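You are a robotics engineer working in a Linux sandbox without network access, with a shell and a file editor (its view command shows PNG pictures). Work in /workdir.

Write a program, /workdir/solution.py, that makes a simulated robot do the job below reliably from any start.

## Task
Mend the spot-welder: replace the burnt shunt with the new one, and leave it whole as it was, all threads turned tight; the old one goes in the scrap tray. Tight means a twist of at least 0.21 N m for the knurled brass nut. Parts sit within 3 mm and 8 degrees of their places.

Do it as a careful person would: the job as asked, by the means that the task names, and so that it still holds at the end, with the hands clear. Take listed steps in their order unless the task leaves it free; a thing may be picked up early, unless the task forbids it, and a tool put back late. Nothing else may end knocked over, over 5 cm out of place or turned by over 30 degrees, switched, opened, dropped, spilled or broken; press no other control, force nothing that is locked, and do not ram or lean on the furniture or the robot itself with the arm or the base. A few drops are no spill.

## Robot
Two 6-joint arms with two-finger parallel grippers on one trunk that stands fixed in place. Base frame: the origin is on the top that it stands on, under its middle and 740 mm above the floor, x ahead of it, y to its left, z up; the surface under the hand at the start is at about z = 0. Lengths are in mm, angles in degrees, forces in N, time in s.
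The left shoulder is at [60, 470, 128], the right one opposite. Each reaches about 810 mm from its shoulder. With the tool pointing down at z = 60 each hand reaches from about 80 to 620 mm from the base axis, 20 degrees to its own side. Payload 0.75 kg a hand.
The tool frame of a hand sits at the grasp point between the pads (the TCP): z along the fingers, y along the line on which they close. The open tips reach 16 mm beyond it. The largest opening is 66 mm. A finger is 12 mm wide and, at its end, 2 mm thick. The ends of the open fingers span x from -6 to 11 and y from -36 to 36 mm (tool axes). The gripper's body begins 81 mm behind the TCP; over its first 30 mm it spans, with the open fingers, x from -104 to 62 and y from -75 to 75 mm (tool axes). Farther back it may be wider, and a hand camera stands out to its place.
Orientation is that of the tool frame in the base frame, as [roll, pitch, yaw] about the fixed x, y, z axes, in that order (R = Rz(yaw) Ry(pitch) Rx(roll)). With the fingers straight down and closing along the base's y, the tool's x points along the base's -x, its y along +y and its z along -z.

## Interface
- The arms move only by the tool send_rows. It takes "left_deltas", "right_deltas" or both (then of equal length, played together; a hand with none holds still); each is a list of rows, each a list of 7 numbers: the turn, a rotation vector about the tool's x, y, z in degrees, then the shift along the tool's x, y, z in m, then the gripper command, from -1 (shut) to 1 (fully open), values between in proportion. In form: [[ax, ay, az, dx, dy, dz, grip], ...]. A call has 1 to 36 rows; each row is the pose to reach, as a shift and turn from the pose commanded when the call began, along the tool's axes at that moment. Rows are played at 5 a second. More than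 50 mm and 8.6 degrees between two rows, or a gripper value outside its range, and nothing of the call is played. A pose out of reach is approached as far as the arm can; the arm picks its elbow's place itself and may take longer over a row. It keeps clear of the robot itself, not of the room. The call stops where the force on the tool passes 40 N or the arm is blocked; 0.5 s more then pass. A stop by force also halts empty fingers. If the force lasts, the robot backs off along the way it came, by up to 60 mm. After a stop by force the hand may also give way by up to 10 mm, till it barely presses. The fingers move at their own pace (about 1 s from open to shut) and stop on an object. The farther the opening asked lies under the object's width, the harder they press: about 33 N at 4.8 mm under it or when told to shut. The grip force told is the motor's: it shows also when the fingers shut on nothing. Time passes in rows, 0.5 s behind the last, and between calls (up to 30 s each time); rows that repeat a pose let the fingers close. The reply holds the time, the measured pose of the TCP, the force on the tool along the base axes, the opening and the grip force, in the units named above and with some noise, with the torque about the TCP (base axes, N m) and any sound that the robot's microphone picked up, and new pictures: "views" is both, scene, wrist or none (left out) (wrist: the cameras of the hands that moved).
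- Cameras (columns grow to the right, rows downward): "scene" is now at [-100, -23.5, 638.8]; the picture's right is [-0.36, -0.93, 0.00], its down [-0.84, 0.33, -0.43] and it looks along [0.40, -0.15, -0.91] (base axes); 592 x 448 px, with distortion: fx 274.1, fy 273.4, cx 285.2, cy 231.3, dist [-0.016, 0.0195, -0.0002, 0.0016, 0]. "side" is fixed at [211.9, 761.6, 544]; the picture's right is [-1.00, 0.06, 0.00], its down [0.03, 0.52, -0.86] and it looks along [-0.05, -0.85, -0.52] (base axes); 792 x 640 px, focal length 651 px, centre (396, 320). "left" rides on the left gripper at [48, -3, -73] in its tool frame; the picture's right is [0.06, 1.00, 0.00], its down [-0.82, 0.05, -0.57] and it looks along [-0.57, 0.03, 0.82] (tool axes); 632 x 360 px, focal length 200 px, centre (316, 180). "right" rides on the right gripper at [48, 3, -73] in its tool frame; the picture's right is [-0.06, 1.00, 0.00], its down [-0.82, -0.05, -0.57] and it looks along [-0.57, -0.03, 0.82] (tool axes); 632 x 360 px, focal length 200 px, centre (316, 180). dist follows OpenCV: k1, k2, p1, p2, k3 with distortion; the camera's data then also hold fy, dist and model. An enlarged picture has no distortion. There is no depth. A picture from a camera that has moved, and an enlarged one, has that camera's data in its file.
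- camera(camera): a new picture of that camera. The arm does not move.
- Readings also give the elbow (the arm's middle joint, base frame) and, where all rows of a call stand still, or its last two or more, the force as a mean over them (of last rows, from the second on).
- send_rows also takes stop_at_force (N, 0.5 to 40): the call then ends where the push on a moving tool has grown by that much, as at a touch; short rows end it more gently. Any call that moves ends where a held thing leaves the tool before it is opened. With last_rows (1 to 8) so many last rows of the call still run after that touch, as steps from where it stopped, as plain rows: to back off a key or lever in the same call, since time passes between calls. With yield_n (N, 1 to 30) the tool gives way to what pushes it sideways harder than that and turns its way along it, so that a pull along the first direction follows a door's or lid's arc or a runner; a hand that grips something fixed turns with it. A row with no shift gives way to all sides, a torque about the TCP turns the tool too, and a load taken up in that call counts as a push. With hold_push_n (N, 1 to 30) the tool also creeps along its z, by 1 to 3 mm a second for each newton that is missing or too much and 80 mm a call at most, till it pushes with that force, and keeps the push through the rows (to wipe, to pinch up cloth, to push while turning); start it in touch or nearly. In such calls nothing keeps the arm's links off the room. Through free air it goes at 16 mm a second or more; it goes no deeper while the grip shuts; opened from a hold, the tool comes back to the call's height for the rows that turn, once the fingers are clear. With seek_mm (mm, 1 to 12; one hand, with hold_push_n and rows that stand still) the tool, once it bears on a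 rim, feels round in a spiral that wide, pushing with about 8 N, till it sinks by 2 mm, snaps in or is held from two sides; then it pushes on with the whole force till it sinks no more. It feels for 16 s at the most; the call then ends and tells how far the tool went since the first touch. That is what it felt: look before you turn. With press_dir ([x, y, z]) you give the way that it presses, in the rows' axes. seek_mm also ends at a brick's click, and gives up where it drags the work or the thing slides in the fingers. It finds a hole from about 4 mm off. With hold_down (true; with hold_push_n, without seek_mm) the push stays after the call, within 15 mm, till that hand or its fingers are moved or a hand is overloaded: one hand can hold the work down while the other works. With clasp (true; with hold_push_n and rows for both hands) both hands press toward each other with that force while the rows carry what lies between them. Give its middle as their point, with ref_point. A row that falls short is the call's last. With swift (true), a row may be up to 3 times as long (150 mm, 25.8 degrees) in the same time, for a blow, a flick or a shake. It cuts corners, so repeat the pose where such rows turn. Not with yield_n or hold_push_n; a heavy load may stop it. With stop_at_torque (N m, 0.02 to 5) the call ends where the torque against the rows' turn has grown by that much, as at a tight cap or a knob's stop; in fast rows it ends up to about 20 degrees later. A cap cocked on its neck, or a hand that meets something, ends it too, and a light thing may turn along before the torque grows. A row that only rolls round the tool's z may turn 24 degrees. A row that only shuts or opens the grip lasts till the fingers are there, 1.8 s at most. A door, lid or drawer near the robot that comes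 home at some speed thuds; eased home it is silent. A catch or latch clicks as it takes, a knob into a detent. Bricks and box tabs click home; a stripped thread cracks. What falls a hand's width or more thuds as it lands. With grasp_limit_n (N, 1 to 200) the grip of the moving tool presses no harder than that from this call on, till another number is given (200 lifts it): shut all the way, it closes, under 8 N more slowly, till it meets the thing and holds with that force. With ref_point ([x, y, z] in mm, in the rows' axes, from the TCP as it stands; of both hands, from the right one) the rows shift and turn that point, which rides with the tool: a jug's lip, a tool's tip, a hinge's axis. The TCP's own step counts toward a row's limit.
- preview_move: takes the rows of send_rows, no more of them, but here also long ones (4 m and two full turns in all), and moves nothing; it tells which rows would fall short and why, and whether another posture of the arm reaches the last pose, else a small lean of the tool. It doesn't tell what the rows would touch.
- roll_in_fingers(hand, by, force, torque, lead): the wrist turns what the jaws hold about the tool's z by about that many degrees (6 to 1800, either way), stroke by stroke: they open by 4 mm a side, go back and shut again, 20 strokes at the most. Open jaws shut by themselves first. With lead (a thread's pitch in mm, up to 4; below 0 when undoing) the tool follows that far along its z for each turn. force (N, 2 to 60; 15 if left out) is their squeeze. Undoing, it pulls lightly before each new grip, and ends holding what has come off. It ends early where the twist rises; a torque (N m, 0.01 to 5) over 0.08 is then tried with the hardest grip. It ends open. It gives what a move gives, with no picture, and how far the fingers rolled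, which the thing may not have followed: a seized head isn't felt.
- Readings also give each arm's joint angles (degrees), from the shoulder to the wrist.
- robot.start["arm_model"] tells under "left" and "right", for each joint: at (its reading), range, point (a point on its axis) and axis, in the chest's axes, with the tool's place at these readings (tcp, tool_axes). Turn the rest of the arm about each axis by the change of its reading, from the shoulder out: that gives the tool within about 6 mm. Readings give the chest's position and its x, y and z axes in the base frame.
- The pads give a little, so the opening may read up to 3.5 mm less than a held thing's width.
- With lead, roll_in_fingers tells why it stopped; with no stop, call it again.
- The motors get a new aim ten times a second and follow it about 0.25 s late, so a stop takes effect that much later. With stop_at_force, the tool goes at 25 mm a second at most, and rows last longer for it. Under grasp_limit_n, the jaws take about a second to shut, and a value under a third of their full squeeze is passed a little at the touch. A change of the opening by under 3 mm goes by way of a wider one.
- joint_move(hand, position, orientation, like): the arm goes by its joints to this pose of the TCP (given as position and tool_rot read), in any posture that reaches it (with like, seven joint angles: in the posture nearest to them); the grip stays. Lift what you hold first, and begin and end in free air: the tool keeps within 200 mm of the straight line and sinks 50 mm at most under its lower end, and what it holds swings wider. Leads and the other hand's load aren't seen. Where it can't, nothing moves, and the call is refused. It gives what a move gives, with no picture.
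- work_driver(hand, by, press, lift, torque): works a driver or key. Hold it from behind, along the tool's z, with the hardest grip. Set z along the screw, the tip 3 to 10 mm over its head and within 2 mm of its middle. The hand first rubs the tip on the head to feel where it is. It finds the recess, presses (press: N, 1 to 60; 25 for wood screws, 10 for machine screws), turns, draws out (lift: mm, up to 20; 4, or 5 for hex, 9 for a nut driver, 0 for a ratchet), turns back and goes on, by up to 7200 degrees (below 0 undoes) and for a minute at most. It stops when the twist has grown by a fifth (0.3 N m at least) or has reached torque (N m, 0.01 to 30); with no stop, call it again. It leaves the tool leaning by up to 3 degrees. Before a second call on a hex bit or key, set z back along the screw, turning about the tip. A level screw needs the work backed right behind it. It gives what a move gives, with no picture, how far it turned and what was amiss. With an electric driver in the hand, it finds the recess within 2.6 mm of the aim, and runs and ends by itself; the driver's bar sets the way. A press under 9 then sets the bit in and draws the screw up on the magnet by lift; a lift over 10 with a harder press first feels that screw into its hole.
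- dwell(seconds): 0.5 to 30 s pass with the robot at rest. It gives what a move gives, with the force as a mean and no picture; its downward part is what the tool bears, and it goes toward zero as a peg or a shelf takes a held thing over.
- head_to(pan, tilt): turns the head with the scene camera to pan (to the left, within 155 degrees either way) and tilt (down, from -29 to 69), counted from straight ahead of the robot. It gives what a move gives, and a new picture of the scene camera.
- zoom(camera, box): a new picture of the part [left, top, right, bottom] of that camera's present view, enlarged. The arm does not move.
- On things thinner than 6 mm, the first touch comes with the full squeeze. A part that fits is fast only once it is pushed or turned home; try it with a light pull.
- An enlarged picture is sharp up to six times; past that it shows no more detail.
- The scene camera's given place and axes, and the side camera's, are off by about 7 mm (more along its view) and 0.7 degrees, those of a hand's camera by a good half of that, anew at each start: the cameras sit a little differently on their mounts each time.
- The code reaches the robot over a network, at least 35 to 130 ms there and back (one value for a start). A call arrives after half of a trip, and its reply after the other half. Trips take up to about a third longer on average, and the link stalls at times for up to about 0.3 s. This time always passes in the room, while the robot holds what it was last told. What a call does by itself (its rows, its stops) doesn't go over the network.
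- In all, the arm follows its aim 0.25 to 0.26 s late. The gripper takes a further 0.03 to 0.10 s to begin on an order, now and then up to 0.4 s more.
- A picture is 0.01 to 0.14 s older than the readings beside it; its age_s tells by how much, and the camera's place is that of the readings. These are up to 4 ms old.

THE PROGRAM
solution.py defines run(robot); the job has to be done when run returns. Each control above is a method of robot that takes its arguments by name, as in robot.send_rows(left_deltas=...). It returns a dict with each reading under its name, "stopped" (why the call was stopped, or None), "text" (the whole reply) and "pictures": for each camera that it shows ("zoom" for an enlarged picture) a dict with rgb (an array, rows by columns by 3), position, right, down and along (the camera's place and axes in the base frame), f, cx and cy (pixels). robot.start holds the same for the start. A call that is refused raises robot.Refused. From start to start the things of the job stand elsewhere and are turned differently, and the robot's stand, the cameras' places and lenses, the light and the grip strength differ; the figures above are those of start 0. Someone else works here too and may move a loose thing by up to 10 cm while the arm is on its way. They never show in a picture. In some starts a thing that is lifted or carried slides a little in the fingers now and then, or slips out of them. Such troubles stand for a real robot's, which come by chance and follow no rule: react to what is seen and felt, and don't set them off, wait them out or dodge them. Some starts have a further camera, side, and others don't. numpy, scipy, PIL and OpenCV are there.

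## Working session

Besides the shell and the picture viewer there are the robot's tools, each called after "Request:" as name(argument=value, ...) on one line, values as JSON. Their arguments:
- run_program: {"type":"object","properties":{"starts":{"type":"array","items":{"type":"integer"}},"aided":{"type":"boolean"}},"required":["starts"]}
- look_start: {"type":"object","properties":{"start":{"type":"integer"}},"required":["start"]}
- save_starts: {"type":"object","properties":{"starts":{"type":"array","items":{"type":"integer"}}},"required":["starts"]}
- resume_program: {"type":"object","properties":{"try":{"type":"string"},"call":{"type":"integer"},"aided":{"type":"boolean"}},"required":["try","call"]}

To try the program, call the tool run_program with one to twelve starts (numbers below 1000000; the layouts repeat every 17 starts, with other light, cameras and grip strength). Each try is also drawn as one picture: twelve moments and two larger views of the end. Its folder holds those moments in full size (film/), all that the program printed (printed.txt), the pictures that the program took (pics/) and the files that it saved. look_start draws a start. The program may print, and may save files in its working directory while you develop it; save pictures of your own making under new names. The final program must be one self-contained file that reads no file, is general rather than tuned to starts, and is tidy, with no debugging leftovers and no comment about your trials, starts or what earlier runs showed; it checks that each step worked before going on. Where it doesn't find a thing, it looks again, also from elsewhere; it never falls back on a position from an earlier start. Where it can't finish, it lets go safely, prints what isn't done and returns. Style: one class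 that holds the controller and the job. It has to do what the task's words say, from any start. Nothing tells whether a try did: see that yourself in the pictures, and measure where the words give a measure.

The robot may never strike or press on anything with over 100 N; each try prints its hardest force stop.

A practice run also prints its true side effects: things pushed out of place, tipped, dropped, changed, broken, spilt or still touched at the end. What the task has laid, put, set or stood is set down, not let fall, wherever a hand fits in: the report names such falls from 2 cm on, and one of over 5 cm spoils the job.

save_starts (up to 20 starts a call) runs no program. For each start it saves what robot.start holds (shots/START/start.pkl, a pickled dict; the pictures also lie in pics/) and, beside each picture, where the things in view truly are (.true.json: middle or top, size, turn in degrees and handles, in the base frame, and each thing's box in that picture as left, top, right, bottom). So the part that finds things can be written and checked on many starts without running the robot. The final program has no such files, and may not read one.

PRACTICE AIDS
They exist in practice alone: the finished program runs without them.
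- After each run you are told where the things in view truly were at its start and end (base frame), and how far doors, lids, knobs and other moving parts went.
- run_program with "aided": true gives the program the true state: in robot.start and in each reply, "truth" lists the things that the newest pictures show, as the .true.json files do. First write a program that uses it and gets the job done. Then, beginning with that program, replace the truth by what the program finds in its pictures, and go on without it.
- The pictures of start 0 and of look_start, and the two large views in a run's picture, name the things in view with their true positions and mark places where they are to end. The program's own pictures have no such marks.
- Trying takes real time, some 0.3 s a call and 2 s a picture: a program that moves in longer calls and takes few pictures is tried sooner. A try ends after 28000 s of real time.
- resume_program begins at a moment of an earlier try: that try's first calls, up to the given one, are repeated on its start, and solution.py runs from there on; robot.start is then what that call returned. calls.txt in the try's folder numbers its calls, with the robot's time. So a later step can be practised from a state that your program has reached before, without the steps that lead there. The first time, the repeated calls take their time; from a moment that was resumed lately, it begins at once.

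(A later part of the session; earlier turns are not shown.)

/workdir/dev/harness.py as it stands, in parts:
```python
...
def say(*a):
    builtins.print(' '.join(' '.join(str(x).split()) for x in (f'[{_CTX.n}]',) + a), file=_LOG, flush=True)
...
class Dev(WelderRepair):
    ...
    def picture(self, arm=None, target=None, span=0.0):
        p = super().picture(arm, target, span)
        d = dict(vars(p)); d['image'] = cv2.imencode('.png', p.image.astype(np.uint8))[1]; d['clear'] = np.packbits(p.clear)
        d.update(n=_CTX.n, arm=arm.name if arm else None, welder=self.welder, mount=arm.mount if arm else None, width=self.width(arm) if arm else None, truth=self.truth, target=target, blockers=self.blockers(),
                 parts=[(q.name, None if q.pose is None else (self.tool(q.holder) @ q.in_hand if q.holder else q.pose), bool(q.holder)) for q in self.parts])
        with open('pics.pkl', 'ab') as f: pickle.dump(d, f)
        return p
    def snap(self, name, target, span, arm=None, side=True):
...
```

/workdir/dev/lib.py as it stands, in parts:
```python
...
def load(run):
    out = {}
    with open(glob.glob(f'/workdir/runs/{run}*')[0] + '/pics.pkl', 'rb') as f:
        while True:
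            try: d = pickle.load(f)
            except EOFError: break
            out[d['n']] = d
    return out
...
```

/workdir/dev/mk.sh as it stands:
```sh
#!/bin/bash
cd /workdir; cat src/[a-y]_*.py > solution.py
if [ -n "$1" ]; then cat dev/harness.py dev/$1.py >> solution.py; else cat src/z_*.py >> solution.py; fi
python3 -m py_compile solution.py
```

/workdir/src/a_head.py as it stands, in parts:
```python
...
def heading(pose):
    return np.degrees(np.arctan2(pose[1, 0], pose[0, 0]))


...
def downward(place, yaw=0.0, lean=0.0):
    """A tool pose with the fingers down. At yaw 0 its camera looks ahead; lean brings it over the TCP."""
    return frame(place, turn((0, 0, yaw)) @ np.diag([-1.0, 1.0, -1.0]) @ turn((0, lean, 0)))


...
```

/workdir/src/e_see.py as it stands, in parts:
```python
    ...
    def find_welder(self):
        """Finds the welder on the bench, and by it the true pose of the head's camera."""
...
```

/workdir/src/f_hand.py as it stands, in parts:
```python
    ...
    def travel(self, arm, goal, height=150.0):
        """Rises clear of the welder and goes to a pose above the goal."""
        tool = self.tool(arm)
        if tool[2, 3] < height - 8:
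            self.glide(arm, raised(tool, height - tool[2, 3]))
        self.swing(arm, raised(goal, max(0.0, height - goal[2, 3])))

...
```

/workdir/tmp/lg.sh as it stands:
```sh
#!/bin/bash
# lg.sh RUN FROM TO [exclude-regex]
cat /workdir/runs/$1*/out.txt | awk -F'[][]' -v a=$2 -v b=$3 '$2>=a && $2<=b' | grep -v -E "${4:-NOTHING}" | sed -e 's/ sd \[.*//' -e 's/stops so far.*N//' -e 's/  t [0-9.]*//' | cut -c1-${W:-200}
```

```bash
cd /workdir && cat > tmp/a.py <<'E'
import json,glob
for s in range(17):
    T={}
    for f in glob.glob(f'shots/{s}/pics/*.true.json'):
        for o in json.load(open(f))['things']:
            if 'centre' in o: T[o['name']]=o
    g=lambda n:(T[n]['centre'][:2],T[n]['yaw']) if n in T else None
    print(s,'mid',g('burnt shunt'),'new',g('new shunt'),'tray',g('scrap tray'),'leaf',g('leaflet'),[ (n,g(n)) for n in T if n not in('burnt shunt','new shunt','scrap tray','leaflet','pressure collar','knurled brass nut')])
E
python3 tmp/a.py; W=170 tmp/lg.sh 012 1 130 'fit '
```

```text
0 mid ([263.0, 40.0], -90.0) new ([88.0, 121.0], -96.0) tray ([303.0, -315.0], -90.0) leaf ([578.0, -45.0], -103.0) [('mug', ([588.0, -430.0], 50.0))]
1 mid ([263.0, -60.0], -90.0) new ([377.0, 236.0], -43.0) tray ([303.0, -415.0], -90.0) leaf ([568.0, -105.0], -94.0) [('mug', ([588.0, -530.0], 50.0))]
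2 mid ([263.0, -60.0], -90.0) new ([283.0, 305.0], -151.0) tray ([303.0, -415.0], -90.0) leaf ([575.0, 37.0], -103.0) []
3 mid ([263.0, -60.0], -90.0) new ([379.0, 278.0], 20.0) tray ([303.0, -415.0], -90.0) leaf ([557.0, -189.0], -91.0) []
4 mid ([163.0, 40.0], -90.0) new ([318.0, 439.0], 50.0) tray ([203.0, -315.0], -90.0) leaf ([470.0, -4.0], -83.0) [('mug', ([488.0, -430.0], 50.0)), ('dust mask', ([488.0, 510.0], -70.0))]
5 mid ([213.0, 40.0], -90.0) new ([279.0, 409.0], -159.0) tray ([253.0, -315.0], -90.0) leaf ([521.0, 115.0], -101.0) [('dust mask', ([538.0, 510.0], -70.0)), ('mug', ([538.0, -430.0], 50.0))]
6 mid ([213.0, 40.0], -90.0) new ([278.0, 365.0], -34.0) tray ([253.0, -315.0], -90.0) leaf ([538.0, -57.0], -80.0) []
7 mid ([263.0, -10.0], -90.0) new ([241.0, 345.0], 125.0) tray ([303.0, -365.0], -90.0) leaf ([621.0, 61.0], -89.0) []
8 mid ([263.0, 90.0], -90.0) new ([244.0, 359.0], -152.0) tray ([303.0, -265.0], -90.0) leaf ([613.0, 99.0], -89.0) []
9 mid ([263.0, -10.0], -90.0) new ([101.0, 249.0], -121.0) tray ([303.0, -365.0], -90.0) leaf ([570.0, -118.0], -88.0) []
10 mid ([263.0, -10.0], -90.0) new ([379.0, 303.0], 26.0) tray ([303.0, -365.0], -90.0) leaf ([552.0, -14.0], -85.0) []
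11 mid ([213.0, 40.0], -90.0) new ([329.0, 432.0], -135.0) tray ([253.0, -315.0], -90.0) leaf ([539.0, -3.0], -92.0) [('dust mask', ([538.0, 510.0], -70.0))]
12 mid ([263.0, -10.0], -90.0) new ([231.0, 393.0], -157.0) tray ([303.0, -365.0], -90.0) leaf ([591.0, 46.0], -79.0) []
13 mid ([263.0, -10.0], -90.0) new ([403.0, 354.0], 94.0) tray ([303.0, -365.0], -90.0) leaf ([576.0, -67.0], -76.0) []
14 mid ([213.0, 40.0], -90.0) new ([232.0, 431.0], 88.0) tray ([253.0, -315.0], -90.0) leaf ([581.0, 11.0], -88.0) []
15 mid ([263.0, 40.0], -90.0) new ([72.0, 258.0], 123.0) tray ([303.0, -315.0], -90.0) leaf ([556.0, 15.0], -82.0) []
16 mid ([213.0, 40.0], -90.0) new ([301.0, 408.0], 11.0) tray ([253.0, -315.0], -90.0) leaf ([558.0, -90.0], -101.0) []
[1] L swing<travel [281.3 499.3 240.3] z [-0. -0.4] F [3.3, 0.4, 3.0] Tz 0.06 w 66.1 0.0 q6 -8.2 
[2] R swing<travel [ 283. -498.7 241.2] z [ 0.3 -0. ] F [4.3, 1.1, 2.3] Tz -0.08 w 66.1 0.1 q6 -7.4 
[6] welder [164.84 44.96 0. ] -0.23892381334544185
[6] shift [1.84 4.96 0. ]
[7] L swing<run [-67.8 200.1 200.6] z [ 1.1 -0.1] F [1.0, 0.0, 2.6] Tz -0.04 w 66.1 0.1 q6 81.3 
[8] True [ 52.22 -3.14 -81.65]
[9] L swing<run [-30.9 124. 196.4] z [0.8 0.8] F [-2.9, 4.9, -2.2] Tz 0.04 w 66.1 0.0 q6 76.4 
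[11] L swing<run [ -1.2 69.1 162.1] z [0.9 0.8] F [-1.6, 6.1, -1.2] Tz 0.08 w 66.1 0.1 q6 42.1 
[13] L swing<run [ -0.4 64.2 150.4] z [1. 0.1] F [0.2, -2.3, 3.0] Tz -0.11 w 66.1 0.1 q6 76.4 
[15] L glide<settle [ 2.7 66.5 118.9] z [0.8 0.8] F [-0.2, -1.9, 2.3] Tz -0.01 w 66.1 0.1 q6 76.7 
[16] L glide<settle [ 0.2 65.6 118.9] z [-0.2 0.3] F [-0.4, -2.2, -2.2] Tz 0.09 w 66.1 0.0 q6 76.0 
[17] L glide<settle [ -0.4 65.5 120.9] z [-0.3 0.1] F [0.6, -0.7, -3.2] Tz -0.03 w 66.1 0.1 q6 76.0 
[18] L set_grip<run [ -0.5 65.5 121.2] z [-0.3 0.1] F [0.6, 0.8, -0.9] Tz 0.05 w 41.0 0.1 q6 76.0 
[21] L urge<regrip [ -1. 65.2 121.1] z [-0.1 0. ] F [-0.4, -0.3, -0.7] Tz 0.02 w 41.0 0.0 q6 -161.4 
[22] L glide<settle [-0.4 64.7 98. ] z [ 0. -0.1] F [0.0, -1.2, 1.9] Tz 0.06 w 41.0 0.0 q6 -161.7 
[23] L glide<settle [-0.4 66.4 97.7] z [-0. 0.3] F [-1.4, 0.3, -3.7] Tz -0.1 w 41.0 0.1 q6 -161.2 
[24] L glide<settle [ 0.4 64.8 99.2] z [0.1 0.1] F [1.0, -1.4, -1.2] Tz -0.04 w 41.0 0.1 q6 -161.1 
[25] L set_grip<close_on [ 0.2 64.3 99.3] z [ 0.1 -0. ] F [-0.5, -0.1, -0.5] Tz 0.01 w 28.9 33.7 q6 -161.0 
[26] L urge<run [ -0.5 64. 100.6] z [ 0. -0.1] F [1.4, -2.7, -8.3] Tz -0.09 w 28.9 33.0 q6 162.2 
[27] L set_grip<let_go [ -0.9 65. 100.6] z [-0. 0.3] F [-1.4, 0.1, -1.6] Tz 0.05 w 41.0 0.0 q6 162.6 
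[28] L urge<regrip [ -0.6 65.5 101.2] z [0. 0.4] F [-0.9, 0.9, -0.8] Tz 0.11 w 41.0 0.1 q6 -161.1 
[29] L set_grip<close_on [ -0.7 65.4 101.2] z [-0. 0.3] F [0.6, -3.7, 1.6] Tz -0.01 w 28.5 32.4 q6 -161.5 
[30] L urge<run [ -0.2 64.7 102.3] z [0.1 0.3] F [-0.7, -0.2, -5.9] Tz -0.1 w 28.1 32.8 q6 162.0 
[31] L set_grip<let_go [ -0.3 65.2 102.4] z [0.1 0.5] F [0.6, 0.5, -1.0] Tz -0.01 w 40.3 0.0 q6 162.3 
[32] L urge<regrip [ -0.3 65.2 102.8] z [-0. 0.5] F [0.2, -3.0, -1.3] Tz 0.08 w 40.3 0.1 q6 -161.0 
[33] L set_grip<close_on [ -0.7 65.6 102.8] z [0. 0.6] F [-0.8, 0.7, 0.1] Tz 0.09 w 28.5 33.1 q6 -161.3 
[34] L urge<run [ -0.5 65.4 103.8] z [0.1 0.5] F [0.0, 0.2, -7.8] Tz -0.13 w 28.1 32.7 q6 162.0 
[35] L set_grip<let_go [ -0.5 66.4 103.7] z [-0. 0.9] F [-0.8, 1.7, -1.1] Tz 0.0 w 40.3 0.1 q6 162.4 
[36] L urge<regrip [ -0.3 66.7 104.1] z [0.1 0.9] F [-1.3, 1.4, -1.7] Tz 0.07 w 40.3 0.1 q6 -161.2 
[37] L glide<settle [ -0.8 64. 103.7] z [-0.2 0. ] F [-0.1, -6.1, 1.0] Tz 0.01 w 40.3 0.1 q6 -161.8 
[38] L glide<settle [ 0.1 65.9 101.3] z [-0.1 -0.1] F [0.6, -6.2, 0.1] Tz -0.07 w 40.3 0.1 q6 -161.7 
[39] L glide<settle [ -0.6 66.3 102.9] z [-0.1 0.3] F [0.9, 1.2, -2.0] Tz -0.07 w 40.3 0.0 q6 -161.3 
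[40] L glide<settle [ -0.7 65.2 103.2] z [0.1 0.1] F [-1.1, 3.3, -2.2] Tz -0.02 w 40.3 0.1 q6 -161.1 
[41] L set_grip<close_on [ -0.3 65.1 103.3] z [0.3 0.1] F [0.6, 1.0, -0.3] Tz -0.02 w 28.9 33.2 q6 -161.1 
[42] L urge<run [ -0.6 64.4 104.3] z [0.3 0.1] F [-0.1, 1.1, -7.9] Tz -0.11 w 28.5 33.3 q6 162.5 
[43] L set_grip<let_go [ -0.6 64.2 104.7] z [0.3 0. ] F [0.7, -1.0, -0.6] Tz -0.04 w 40.7 0.2 q6 162.8 
[44] L urge<regrip [ -0.7 64.3 105.3] z [0.2 0. ] F [0.2, -1.3, -0.1] Tz 0.03 w 40.7 0.0 q6 -161.2 
[45] L glide<settle [ -0.2 64.1 105.3] z [ 0.1 -0.2] F [-1.0, -2.4, 1.8] Tz 0.04 w 40.7 0.0 q6 -161.8 
[46] L glide<settle [ -0.3 65.4 102.3] z [ 0. -0.1] F [0.6, -1.4, 1.9] Tz -0.04 w 40.7 0.1 q6 -161.8 
[47] L glide<settle [ 0.1 66.5 102.3] z [-0.2 0.2] F [-2.2, 5.5, -1.8] Tz -0.11 w 40.7 0.0 q6 -161.7 
[48] L glide<settle [ -0.4 64.6 103.8] z [-0.2 0. ] F [-0.4, 5.5, -1.9] Tz -0.08 w 40.7 0.0 q6 -161.4 
[49] L set_grip<close_on [ -0.2 64.8 104. ] z [-0.1 0.1] F [0.5, 0.7, 1.4] Tz -0.03 w 28.9 32.7 q6 -161.4 
[50] L urge<run [ -0.6 64.4 105. ] z [-0. 0.2] F [0.8, 1.0, -3.0] Tz -0.05 w 28.9 33.2 q6 162.0 
[51] L glide<run [ -0.7 64.4 105. ] z [-0. 0.3] F [1.2, -1.2, -12.0] Tz -0.03 w 28.9 33.4 q6 162.5 
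[51] rise 0.0007814300237214411
[52] L urge<run [ -0.6 64.4 105. ] z [-0. 0.3] F [1.2, -1.3, -4.9] Tz -0.02 w 28.9 33.0 q6 162.5 
[53] L set_grip<let_go [ -0.8 64.9 105.1] z [-0. 0.4] F [0.8, -0.2, -1.5] Tz -0.03 w 41.0 0.0 q6 162.5 
[54] L urge<regrip [ -0.6 66.4 105.9] z [-0. 0.8] F [0.3, 1.8, -2.1] Tz 0.1 w 41.0 0.0 q6 -161.0 
[55] L glide<settle [ -0.2 65.5 105.1] z [0.1 0.3] F [0.3, -6.8, 0.7] Tz 0.01 w 41.0 0.1 q6 -161.3 
[56] L set_grip<close_on [ -0.5 65.5 105. ] z [-0.1 0.3] F [0.9, -4.5, -0.5] Tz -0.01 w 28.9 33.6 q6 -161.5 
[57] L urge<run [ -0.3 65.1 106.1] z [-0. 0.2] F [1.4, -3.1, -8.5] Tz -0.14 w 28.9 32.8 q6 162.1 
[58] L glide<run [ -0.3 65. 106.2] z [-0.1 0.3] F [0.1, -0.4, -18.7] Tz -0.03 w 28.9 33.0 q6 162.4 
[58] rise 0.09351372309758688
[59] L urge<run [ -0.3 65.1 106.1] z [-0.1 0.3] F [-0.2, -1.0, -9.4] Tz 0.01 w 28.9 33.2 q6 162.4 
[60] L set_grip<let_go [ -0.9 66.2 106.5] z [-0.2 0.6] F [0.8, 0.0, -1.5] Tz -0.03 w 41.0 0.0 q6 162.4 
[61] L urge<regrip [ -1.5 67.1 107. ] z [-0.4 0.8] F [-0.8, 0.3, -2.9] Tz 0.04 w 41.0 0.1 q6 -161.1 
[62] L glide<settle [ -1.1 65.9 106.8] z [-0.2 0.5] F [1.8, -6.2, -0.2] Tz 0.05 w 41.0 0.0 q6 -161.5 
[63] L glide<settle [ -1.1 66. 106.6] z [-0.2 0.5] F [1.2, -4.3, -0.3] Tz -0.06 w 41.0 0.1 q6 -161.1 
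[64] L glide<settle [ -0.4 64.2 106.1] z [ 0. -0.2] F [1.2, -6.4, 0.6] Tz -0.08 w 41.0 0.1 q6 -160.8 
[65] L glide<settle [ -0.1 65.1 105.9] z [-0. -0.] F [-0.1, -3.5, 0.5] Tz 0.11 w 41.0 0.0 q6 -160.8 
[66] L set_grip<close_on [ -0.2 65. 105.9] z [ 0. -0.1] F [2.0, -2.5, 0.9] Tz 0.0 w 28.5 32.9 q6 -160.8 
[67] L urge<run [ -0.2 64.9 107. ] z [-0.2 -0.1] F [0.4, -2.7, -2.4] Tz -0.03 w 28.5 32.7 q6 162.4 
[68] L glide<run [ -0.6 65.1 108.7] z [-0.2 0.1] F [0.0, -0.5, -4.2] Tz -0.05 w 28.5 33.0 q6 162.8 
[68] rise 1.699737615072877
[69] L urge<run [ -0.1 64. 108.9] z [-0.2 -0.2] F [-0.3, 1.0, -1.4] Tz -0.04 w 28.5 33.0 q6 162.8 
[70] L set_grip<let_go [ 0.3 62.3 108.9] z [ 0. -0.7] F [0.1, -2.8, -0.2] Tz 0.01 w 40.3 0.1 q6 162.8 
[71] L urge<regrip [ -0.1 64.3 109.4] z [-0.1 -0.1] F [-0.8, 1.6, -2.0] Tz 0.04 w 40.3 0.0 q6 -161.1 
[72] L glide<settle [ 0.1 63.8 107.8] z [-0.1 -0.4] F [1.3, -4.7, 1.4] Tz 0.05 w 40.3 0.1 q6 -161.4 
[73] L glide<settle [ -0.2 63.9 107.6] z [ 0.1 -0.3] F [2.2, -4.3, 0.5] Tz -0.07 w 40.3 0.1 q6 -161.2 
[74] L glide<settle [ 0. 66.2 107.5] z [0.1 0.3] F [0.9, -0.6, -0.1] Tz -0.02 w 40.3 0.0 q6 -160.8 
[75] L glide<settle [ -0.8 66.6 107.7] z [-0.1 0.4] F [-1.7, 1.7, -0.8] Tz -0.02 w 40.3 0.0 q6 -160.8 
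[76] L glide<settle [ -0.5 64.1 107.5] z [-0.2 -0.3] F [-1.0, 1.7, 0.7] Tz 0.03 w 40.3 0.1 q6 -161.1 
[77] L glide<settle [ 0. 65.1 107. ] z [-0. -0.] F [0.0, 2.9, -0.5] Tz 0.05 w 40.3 0.1 q6 -161.1 
[78] L set_grip<close_on [ 0.2 64.8 107. ] z [ 0.1 -0. ] F [0.2, 2.5, -0.1] Tz -0.07 w 28.1 33.5 q6 -161.1 
[79] L urge<run [ -0.9 64.1 108.8] z [0.1 0. ] F [0.5, 1.5, -4.1] Tz -0.02 w 28.1 33.4 q6 162.5 
[80] L glide<run [ -0.5 64.1 111.3] z [-0. 0.3] F [-0.1, 1.0, -3.6] Tz -0.06 w 28.1 33.3 q6 162.9 
[80] rise 2.499884466258294
[81] L glide<slide [ -0.5 63.3 119.7] z [ 0.1 -0.4] F [0.7, -1.6, -2.4] Tz 0.05 w 28.1 33.5 q6 162.8 
[83] L glide<travel [ -0.7 64.6 148. ] z [ 0.1 -0.2] F [-0.8, -0.5, -4.4] Tz 0.02 w 28.1 33.3 q6 162.6 
[84] L swing<travel [-92.2 157.6 150.9] z [ 0.2 -0.2] F [0.2, -5.7, 0.4] Tz 0.06 w 28.1 32.9 q6 90.4 
[85] L glide<set_down [-94.7 160. 61.4] z [0.2 0.1] F [-0.3, -1.3, 2.4] Tz 0.01 w 28.1 32.7 q6 90.5 
[88] L glide<settle [-94.8 160.2 30.8] z [ 0.1 -0.3] F [-1.4, -0.4, 2.1] Tz 0.05 w 28.1 32.9 q6 90.3 
[89] L glide<set_down [-92.9 159. 27. ] z [ 0.1 -0.4] F [-0.4, -1.1, 2.8] Tz 0.04 w 28.1 32.9 q6 90.3 
[90] L glide<set_down [-93.1 159.7 22. ] z [0. 0.] F [-0.3, -0.6, 1.7] Tz -0.02 w 28.1 32.6 q6 90.3 
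[91] L glide<set_down [-93.3 159.3 20.7] z [0. 0.] F [2.8, 1.3, 12.2] Tz -0.02 w 28.1 32.8 q6 90.3 
[92] L glide<set_down [-93.3 159.5 19.6] z [ 0. -0.4] F [0.9, 4.4, 21.6] Tz 0.12 w 28.1 33.0 q6 90.1 
[93] L set_grip<let_go [-93.9 157.7 16.9] z [ 0.1 -0.8] F [0.7, 0.2, 3.7] Tz 0.07 w 39.9 0.0 q6 90.1 
[94] L glide<run [-94.5 157.4 44. ] z [ 0.1 -1. ] F [0.7, 0.7, -4.1] Tz -0.05 w 40.3 0.0 q6 90.1 
[95] look True [ 74.42 204.5 0.03]
[97] truth new shunt [318.0, 439.0, 26.0] yaw 50.0 tilt 0 [0.0, 51.0]
[97] truth pressure collar [163.0, 105.0, 74.0] yaw -90.0 tilt 0 [68.0, 79.0]
[97] truth pressure collar [163.0, -25.0, 74.0] yaw -90.0 tilt 0 [68.0, 79.0]
[97] truth knurled brass nut [72.0, 199.0, 9.0] yaw -106.0 tilt 0 [0.0, 17.0]
[97] truth knurled brass nut [163.0, -25.0, 88.0] yaw -90.0 tilt 0 [79.0, 96.0]
[97] truth burnt shunt [163.0, 40.0, 88.0] yaw -90.0 tilt 0 [62.0, 113.0]
[98] L glide<travel [-95.7 158.6 150.1] z [ 0.5 -0.8] F [1.0, 0.2, -3.4] Tz -0.07 w 40.3 0.0 q6 90.2 
[99] L swing<travel [ -5.5 66.6 147.5] z [0. 0.5] F [-2.5, 6.1, -1.5] Tz 0.09 w 40.3 0.0 q6 76.6 
[100] L set_grip<onstud [ -5.2 66.2 147.4] z [0. 0.4] F [0.9, -0.2, 0.7] Tz 0.02 w 40.3 0.2 q6 76.6 
[102] L glide<settle [ -2.6 65. 101. ] z [0. 0.3] F [-0.5, -1.0, 2.9] Tz -0.07 w 40.3 0.1 q6 76.1 
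[103] L glide<settle [ 1.3 66.4 100.5] z [-0.1 0.4] F [0.0, -0.3, -2.1] Tz 0.04 w 40.3 0.1 q6 76.0 
[104] L glide<settle [ 0.2 65.7 101. ] z [-0.2 0.3] F [0.1, 0.8, -3.6] Tz -0.04 w 40.3 0.1 q6 76.0 
[106] L glide<settle [-1. 64.5 86.2] z [-0.1 0.5] F [0.0, -1.1, 2.5] Tz -0.05 w 40.3 0.1 q6 76.1 
[107] L glide<settle [-1. 65. 84.4] z [ 0. -0.1] F [0.7, -5.6, 1.0] Tz -0.06 w 40.3 0.0 q6 76.1 
[108] L glide<settle [-1.4 65.5 86.1] z [-0.1 0.2] F [-1.1, 2.2, -3.7] Tz -0.03 w 40.3 0.0 q6 76.1 
[109] L glide<settle [-0.6 65.1 87. ] z [0. 0.2] F [-2.1, 0.8, -2.4] Tz 0.02 w 40.3 0.1 q6 76.1 
[110] L set_grip<close_on [ 0.7 64.7 87.2] z [ 0. -0.1] F [-0.2, 0.2, -0.1] Tz -0.09 w 25.8 33.2 q6 76.2 
[110] close True
[112] truth pressure collar [163.0, 104.0, 74.0] yaw -90.0 tilt 0 [68.0, 79.0]
[113] L glide<slide [ 0.5 65.9 89.9] z [-0.2 0.6] F [0.2, -1.2, -4.1] Tz -0.01 w 25.8 32.8 q6 76.2 
[114] L glide<slide [ 0.5 65.1 96.6] z [-0.1 0.2] F [-0.6, 0.2, -4.1] Tz 0.01 w 25.8 32.9 q6 76.2 
[115] L glide<slide [ 0.7 65.4 104.4] z [ 0.2 -0.5] F [1.1, 0.3, -3.3] Tz 0.02 w 25.8 33.1 q6 76.2 
[116] L glide<slide [ 0.6 64.6 111.2] z [-0.1 0.2] F [-0.1, 0.4, -3.8] Tz -0.02 w 25.8 32.9 q6 76.2 
[117] L glide<slide [ 0.4 65.5 117.9] z [-0.1 0.2] F [-0.6, -0.3, -3.7] Tz -0.05 w 25.8 32.6 q6 76.2 
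[118] L glide<slide [ 1. 64.3 121.6] z [-0.1 0.2] F [-0.3, 0.5, -3.7] Tz 0.0 w 25.8 33.6 q6 76.2 
[118] slide True
[121] truth pressure collar [163.0, 104.0, 109.0] yaw -90.0 tilt 0 [103.0, 114.0]
[122] L glide<travel [ 0.9 64.6 149.9] z [-0. 0.2] F [-0.1, -0.7, -3.9] Tz -0.11 w 25.8 32.9 q6 76.2 
[123] L swing<travel [-89. 222.4 151.5] z [ 0.1 -0.8] F [1.5, -3.3, 0.7] Tz -0.06 w 25.8 33.2 q6 88.4 
[124] L glide<set_down [-90.1 223. 59.8] z [ 0.4 -0.4] F [0.6, -0.2, 2.0] Tz 0.02 w 25.8 33.0 q6 89.1 
[127] L glide<settle [-90.6 224.3 27.9] z [ 0.2 -0.3] F [0.9, -0.3, 2.4] Tz -0.07 w 25.8 33.0 q6 89.1 
[128] L glide<set_down [-90.7 224.4 24. ] z [ 0.2 -0.1] F [-0.3, -1.3, 2.5] Tz -0.03 w 25.8 33.4 q6 89.2 
[129] L glide<set_down [-90.9 224.2 19.6] z [0.2 0.1] F [-1.0, -0.6, 2.9] Tz -0.11 w 25.8 33.2 q6 89.6 
[130] L glide<set_down [-90.8 224.2 19.2] z [0.2 0.1] F [-1.9, 3.9, 21.9] Tz -0.11 w 25.8 32.7 q6 89.6 
```

View /workdir/runs/012_start4/film.png

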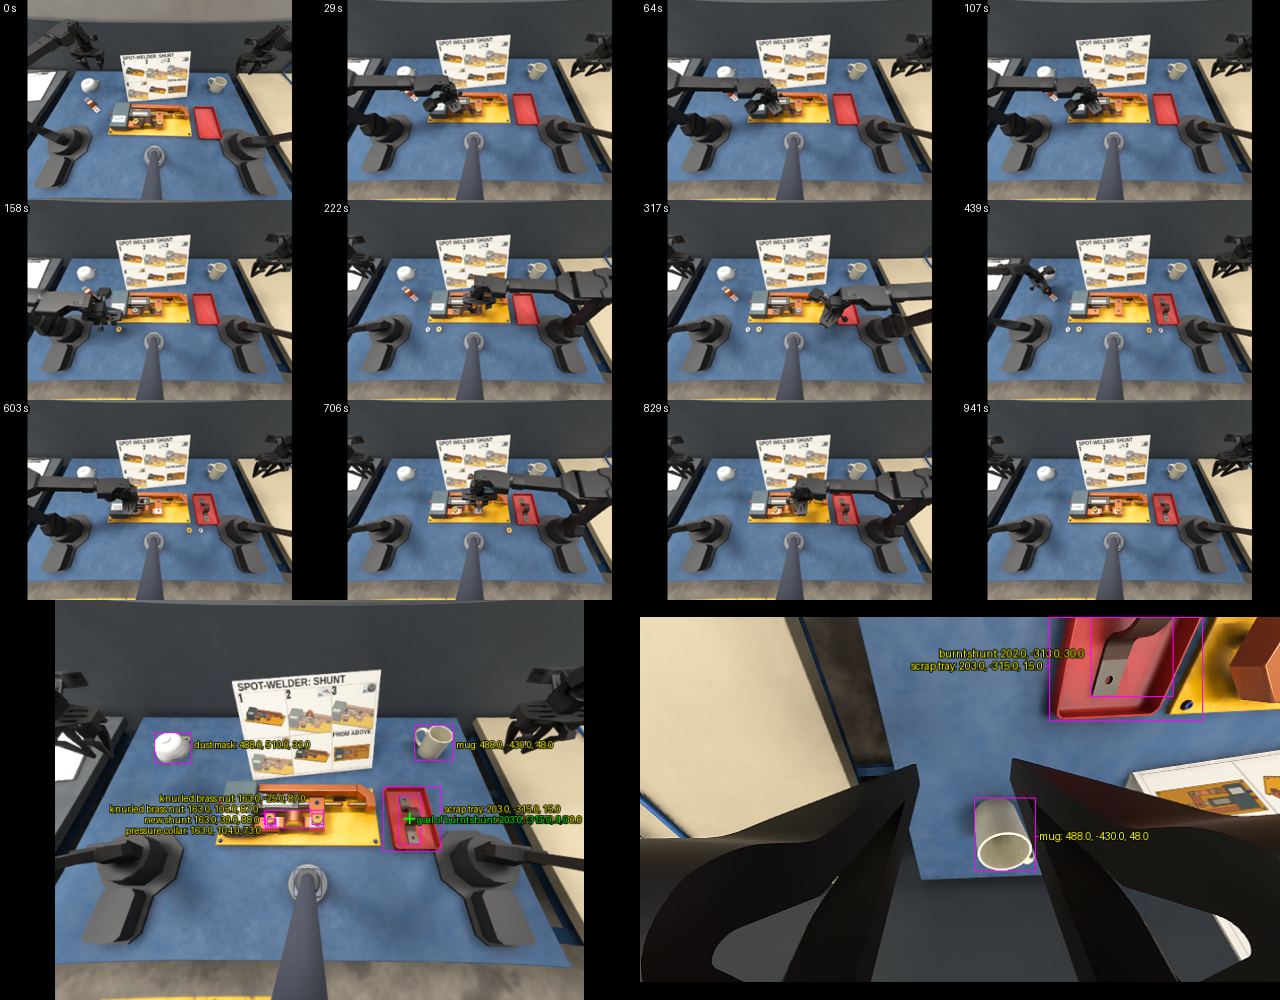

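```bash
cd /workdir && W=165 tmp/lg.sh 012 305 530 'fit .*sight|settle|truth|set_grip|regrip' | head -150
```

```text
[310] fit 81 check_hold share 0.95 186 moved [-0.01 0.07 -0.01 -0.02 0.01 0. ]
[310] fit 82 check_hold share 0.95 186 moved [-0.01 0.07 -0.01 -0.02 0.01 0. ]
[317] L glide<slip_on [ 0.6 -0.7 118.6] z [ 0.2 -0.5] F [-0.7, -0.8, 0.0] Tz -0.08 w 49.8 32.8 q6 78.5 
[317] slip_on True
[320] L glide<slide [ 0.6 -0.4 110.6] z [0.1 0. ] F [0.0, 0.7, -1.1] Tz 0.02 w 49.8 33.1 q6 78.5 
[321] L glide<slide [ 0.5 -0.3 103.9] z [0.1 0. ] F [0.1, -1.1, -0.6] Tz 0.04 w 49.8 32.7 q6 78.5 
[322] L glide<slide [ 0.4 0.3 97.7] z [ 0.1 -0. ] F [-0.2, -0.3, -0.9] Tz -0.01 w 49.8 32.2 q6 78.5 
[323] L glide<slide [ 0.7 0.1 92.4] z [ 0.1 -0.3] F [1.5, -3.3, 6.6] Tz 0.03 w 49.8 33.1 q6 78.5 
[323] slide True
[327] L glide<travel [ 1.2 -1.7 148.9] z [ 0.5 -1. ] F [0.5, 0.0, -3.0] Tz -0.05 w 61.6 0.0 q6 78.6 
[328] L swing<travel [-92.2 223.7 153.3] z [ 0.4 -0.7] F [1.2, -4.3, 1.4] Tz -0.06 w 61.6 0.0 q6 89.9 
[330] L glide<pick [-93.3 225. 87.6] z [ 0.2 -0.6] F [-0.5, -0.9, 2.5] Tz 0.09 w 41.4 0.1 q6 90.0 
[332] fit 85 look_at share 0.82 102 moved [ 0.01 0.22 0. 0.22 0.38 -0.57]
[332] look True
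[334] fit 86 look_at share 0.72 91 moved [-0.04 0.09 0. -0.18 0.09 0.41]
[334] look True
[338] close True
[339] L glide<pick [-92.7 224.2 37.8] z [ 0. -0.3] F [-0.3, 1.0, -4.9] Tz 0.04 w 25.8 33.0 q6 89.5 
[340] fit 87 check_hold share 0.70 69 moved [-0.03 0.64 0. 0.25 -0.58 -0.18]
[340] fit 88 check_hold share 0.73 72 moved [ 0.05 0.88 0.01 0.23 -0.61 -0.2 ]
[343] L glide<travel [-93.4 225.4 149.4] z [ 0. -0.6] F [2.5, -0.7, -3.0] Tz 0.01 w 25.8 33.3 q6 89.5 
[344] L swing<travel [ -4.2 66.4 147.3] z [-0.2 0.5] F [-2.8, 7.0, -2.6] Tz 0.03 w 25.8 32.6 q6 76.4 
[352] fit 93 check_hold share 0.86 83 moved [-0.11 -0.16 0. -0.15 -0.09 0.44]
[352] fit 94 check_hold share 0.87 84 moved [-0.28 -0.21 0. -0.2 -0.11 0.53]
[355] L glide<slip_on [ -0.7 64.7 107.8] z [-0. -0.2] F [0.3, -1.9, 2.3] Tz 0.02 w 25.8 32.8 q6 76.3 
[355] slip_on True
[358] L glide<slide [ -0.6 65.3 100.3] z [-0.2 0.3] F [0.3, -0.5, 2.1] Tz 0.02 w 25.8 32.5 q6 76.3 
[359] L glide<slide [-0.8 64. 93.2] z [-0.1 -0. ] F [1.0, 0.0, 3.2] Tz 0.02 w 25.8 32.6 q6 76.3 
[360] L glide<slide [-1. 64.2 89.2] z [-0.1 -0.2] F [-1.1, -1.9, 10.7] Tz 0.05 w 25.8 32.6 q6 76.3 
[361] L glide<slide [-0.9 64.2 89.1] z [-0. -0.3] F [0.0, -0.8, 12.3] Tz -0.02 w 25.8 33.0 q6 76.3 
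[362] L glide<slide [-0.9 64.3 89.1] z [ 0.1 -0.5] F [-1.4, -0.6, 14.7] Tz 0.05 w 25.8 33.4 q6 76.3 
[363] L glide<slide [-0.9 64.2 89.1] z [-0. -0.2] F [-3.5, 8.1, 12.0] Tz 0.04 w 25.8 32.8 q6 76.3 
[364] L glide<slide [-0.8 64.2 89.1] z [-0. -0.2] F [-2.3, 2.5, 18.2] Tz -0.04 w 25.8 33.0 q6 76.3 
[365] L glide<slide [-0.8 64.2 89. ] z [-0. -0.3] F [-2.5, 4.5, 19.5] Tz -0.03 w 25.8 33.0 q6 76.3 
[366] L glide<slide [-0.8 64.2 89. ] z [-0. -0.3] F [-2.0, 3.8, 23.3] Tz -0.06 w 25.8 33.4 q6 76.4 
[367] L glide<slide [-0.8 64.2 88.5] z [-0. -0.2] F [-3.1, 6.6, 22.6] Tz 0.0 w 25.8 32.9 q6 76.4 
[367] slide True
[371] L glide<travel [ -1.3 66. 146.9] z [-0. 0.7] F [-0.1, -0.2, -4.5] Tz 0.04 w 37.2 0.2 q6 76.4  
[372] L swing<travel [-89.1 157.8 149.9] z [0.1 0.3] F [1.3, -5.4, 0.9] Tz -0.05 w 37.2 0.0 q6 89.6  
[374] L glide<pick [-89.7 159.4 86. ] z [0.3 0. ] F [0.8, -0.7, 1.4] Tz 0.03 w 44.5 0.1 q6 90.0  
[376] fit 97 look_at share 0.84 106 moved [ 0.1 -0.04 -0. -0.22 -0.06 1.16]
[376] look True
[379] fit 98 look_at share 0.74 94 moved [-0.22 -0.26 0. 0.45 0.08 -0.61]
[379] look True
[386] close True
[387] L glide<pick [-91.3 160.1 36.1] z [ 0.1 -0.1] F [-0.6, 0.5, -4.1] Tz -0.06 w 28.1 33.5 q6 89.9  
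[388] fit 99 check_hold share 0.77 72 moved [ 0.38 -0.5 -0. -0.16 -0.47 -0.13]
[388] fit 100 check_hold share 0.82 76 moved [-0.15 -0.93 0.03 0.08 -0.68 -0.39]
[391] L glide<travel [-91.2 160.8 149.4] z [ 0.2 -0. ] F [1.2, 0.0, -3.9] Tz -0.08 w 28.1 33.0 q6 90.0  
[392] L swing<travel [ -2.4 67. 148.6] z [-0.3 0.2] F [-2.9, 5.9, -3.0] Tz 0.07 w 28.1 32.9 q6 76.6  
[398] fit 105 check_hold share 0.72 66 moved [ 0.09 0.37 0. 0.05 -0.13 -0.42]
[398] fit 106 check_hold share 0.68 63 moved [ 0.79 0.81 0.01 0.05 0.03 -0.52]
[402] L glide<slip_on [ 0.1 63.9 112.6] z [-0.1 0. ] F [1.0, 0.7, 11.8] Tz -0.09 w 28.1 33.2 q6 75.9  
[407] fit 109 check_hold share 0.74 68 moved [ 0.23 0.19 0. -0. 0.05 -0.03]
[407] fit 110 check_hold share 0.74 68 moved [ 0.7 0.53 0.01 -0.06 0.16 -0.02]
[414] L glide<slip_on [ -0.1 64.5 110.3] z [-0. -0.1] F [0.7, 0.7, 1.8] Tz 0.02 w 28.1 33.0 q6 76.3  
[414] slip_on True
[417] L urge<run [ -0.9 65.3 107.4] z [-0.2 0.3] F [-1.0, 4.3, 4.3] Tz 0.04 w 28.1 33.1 q6 -161.5  
[420] nut z 85.50626862384625
[426] L urge<run {'stop_at_torque': 0.25} t 573.1 [ -0.8 65.3 104.7] z [-0.1 -0.1] F [0.5, 0.1, 0.7] Tz 0.07 w 28.9 33.5 q6 -162.5  
[428] nut z 84.41616570181208
[433] L urge<run {'stop_at_torque': 0.25} t 585.4 [ -0.2 64.8 104.4] z [-0.3 -0.2] F [-0.6, 1.6, 4.3] Tz 0.07 w 28.9 33.1 q6 -161.8  
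[435] nut z 83.70568506055533
[438] L urge<run {'stop_at_torque': 0.25} t 595.9 [ 0.2 64. 103.1] z [-0.3 -0.6] F [-0.8, 0.6, -0.3] Tz 0.09 w 28.9 33.1 q6 -162.0  
[440] nut z 82.59667685395294
[444] L urge<run {'stop_at_torque': 0.25} t 607.3 [ -1.1 65.8 102.3] z [-0.1 0.2] F [-0.2, 2.8, 4.4] Tz 0.11 w 28.5 33.2 q6 -161.6  
[446] nut z 81.59274162754268
[450] L urge<run {'stop_at_torque': 0.25} t 622.6 [ -0.2 64.5 102.4] z [-0.1 -0.5] F [0.5, -1.8, -0.3] Tz 0.07 w 28.5 32.7 q6 0.2  
[451] L urge<run {'stop_at_torque': 0.25} t 630.5 [ -1.1 65.8 101.7] z [-0.4 0.1] F [-1.1, 1.1, 4.9] Tz 0.12 w 28.5 33.4 q6 -162.1  
[453] nut z 80.6927851162231
[456] L urge<run {'stop_at_torque': 0.25} t 644.9 [ -0.5 65.2 101.1] z [-0.1 -0.4] F [-0.2, 0.5, -0.2] Tz 0.11 w 28.9 32.9 q6 0.0  
[457] L urge<run {'stop_at_torque': 0.25} t 652.7 [ -0.8 65.4 100.6] z [-0.3 -0.2] F [0.5, 0.6, 3.4] Tz 0.09 w 28.9 32.8 q6 -162.1  
[459] nut z 79.98122592807569
[462] L urge<run {'stop_at_torque': 0.25} t 664.9 [ -0.4 64.9 100.5] z [-0. -0.5] F [0.4, 0.4, 0.6] Tz -0.36 w 28.1 33.0 q6 103.0 stopped in row 15 (left hand): the 
[464] L urge<run [ -0.4 64.9 100.5] z [-0.1 -0.6] F [-0.7, 2.9, -0.8] Tz 0.23 w 28.1 32.9 q6 103.1  
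[465] L urge<run [ -0.4 65. 100.5] z [-0.4 -0.6] F [-1.4, 0.7, 0.0] Tz 0.18 w 28.1 33.0 q6 102.2  
[466] L urge<run [ -0.4 65. 100.5] z [-0.4 -0.6] F [-1.3, 1.4, -0.4] Tz 0.43 w 28.1 32.8 q6 101.8  
[467] L urge<run [ -0.3 65. 100.5] z [-0.4 -0.7] F [-2.1, 0.6, -0.1] Tz 0.46 w 28.1 32.9 q6 100.8  
[468] L urge<run [ -0.3 65. 100.5] z [-0.4 -0.6] F [-1.5, 2.7, -0.4] Tz 0.49 w 28.1 33.1 q6 99.6  
[469] L urge<run [ -0.3 65. 100.5] z [-0.4 -0.6] F [-0.7, -0.4, -0.3] Tz 0.51 w 28.1 32.9 q6 98.9  
[472] L glide<travel [ -0.6 66.2 146.7] z [-0.4 -0.3] F [0.5, -0.4, -3.5] Tz -0.06 w 40.3 0.1 q6 98.8  
[473] L swing<travel [110.8 455.7 237. ] z [-0.5 -1.3] F [3.9, -0.6, 2.5] Tz 0.09 w 40.3 0.1 q6 -5.2  
[474] R swing<travel [ -90.3 -304.5 151.5] z [0.4 0.1] F [1.5, 3.1, 1.7] Tz 0.09 w 41.8 0.1 q6 88.3  
[476] R glide<pick [ -91.2 -305.8 86. ] z [ 0.6 -0.2] F [0.7, 0.5, 3.1] Tz 0.09 w 41.8 0.0 q6 88.8  
[478] fit 113 look_at share 0.85 104 moved [-0.06 -0.08 0. -0.33 -0.34 0.61]
[478] look True
[480] fit 114 look_at share 0.61 76 moved [-0.01 -0.04 0. 0.24 0.29 -0.03]
[480] look True
[486] close True
[487] R glide<pick [ -95. -306. 35.] z [-0.2 -0.4] F [-0.7, -0.4, -4.3] Tz -0.04 w 25.8 33.4 q6 89.1  
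[488] fit 115 check_hold share 0.71 67 moved [ 0.09 0.09 -0. -0.63 -0.32 -0.75]
[488] fit 116 check_hold share 0.71 67 moved [ 0.05 0.23 0.01 -0.63 -0.36 -0.81]
[491] R glide<travel [ -94.2 -307.2 149.4] z [-0.2 -0.6] F [0.1, -0.7, -4.3] Tz 0.06 w 25.8 32.6 q6 89.0  
[492] R swing<travel [ -1.4 -66.3 148.4] z [-0.4 -0.5] F [-2.6, -7.2, -2.9] Tz -0.09 w 25.8 33.2 q6 80.2  
[502] fit 121 check_hold share 0.91 85 moved [-0.04 0.28 0. 0.09 -0.05 -0.38]
[502] fit 122 check_hold share 0.78 74 moved [-1.5 -2.58 -0.02 0.37 -0.11 -0.66]
[509] R glide<slip_on [ 0.8 -64.5 109. ] z [-0.1 0.3] F [1.7, 1.4, 1.5] Tz 0.03 w 25.8 32.9 q6 80.0  
[514] fit 125 check_hold share 0.89 84 moved [ 0.03 -0.03 -0. 0.03 -0.02 -0.04]
[514] fit 126 check_hold share 0.78 74 moved [-1.41 -2.91 -0.01 0.27 -0.06 -0.25]
[523] R glide<slip_on [ 0.2 -64.4 108.7] z [0.1 0.1] F [1.2, 1.0, 1.9] Tz -0.01 w 25.8 33.0 q6 80.0  
[523] slip_on True
[526] R glide<slide [ 1.1 -64.8 102.3] z [0.1 0.1] F [-0.5, 1.3, 1.8] Tz -0.05 w 25.8 32.8 q6 79.8  
[527] R glide<slide [ 0.8 -65.3 95. ] z [0. 0.1] F [0.5, 1.1, 1.2] Tz 0.05 w 25.8 33.1 q6 79.8  
[528] R glide<slide [ 0.7 -64.5 88.2] z [-0. 0.] F [-0.2, 0.1, 1.7] Tz 0.05 w 25.8 33.1 q6 79.8  
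[529] R glide<slide [ 0.9 -64.5 87.5] z [0. 0.] F [1.3, 3.8, 10.0] Tz 0.04 w 25.8 32.7 q6 79.8  
[530] R glide<slide [ 0.9 -64.5 87.5] z [0. 0.1] F [2.7, 3.5, 9.1] Tz 0.05 w 25.8 32.4 q6 79.8  
```

```bash
cd /workdir && cat > dev/exp8.py <<'E'
def run(robot):
    d = Dev(robot); d.truth = robot.start.get('truth')
    for a in (d.left, d.right): d.travel(a, downward((280, a.side * 500, 240)))
    d.find_welder(); W = d.welder; say('welder', W[:3,3], heading(W))
    d.picture()
    for y in (350, 0, -350): d.picture(None, (230, y, 0), 520)
    d.snap('all', None, 0, None, side=False)
E
dev/mk.sh exp8
```

```text
(no output)
```

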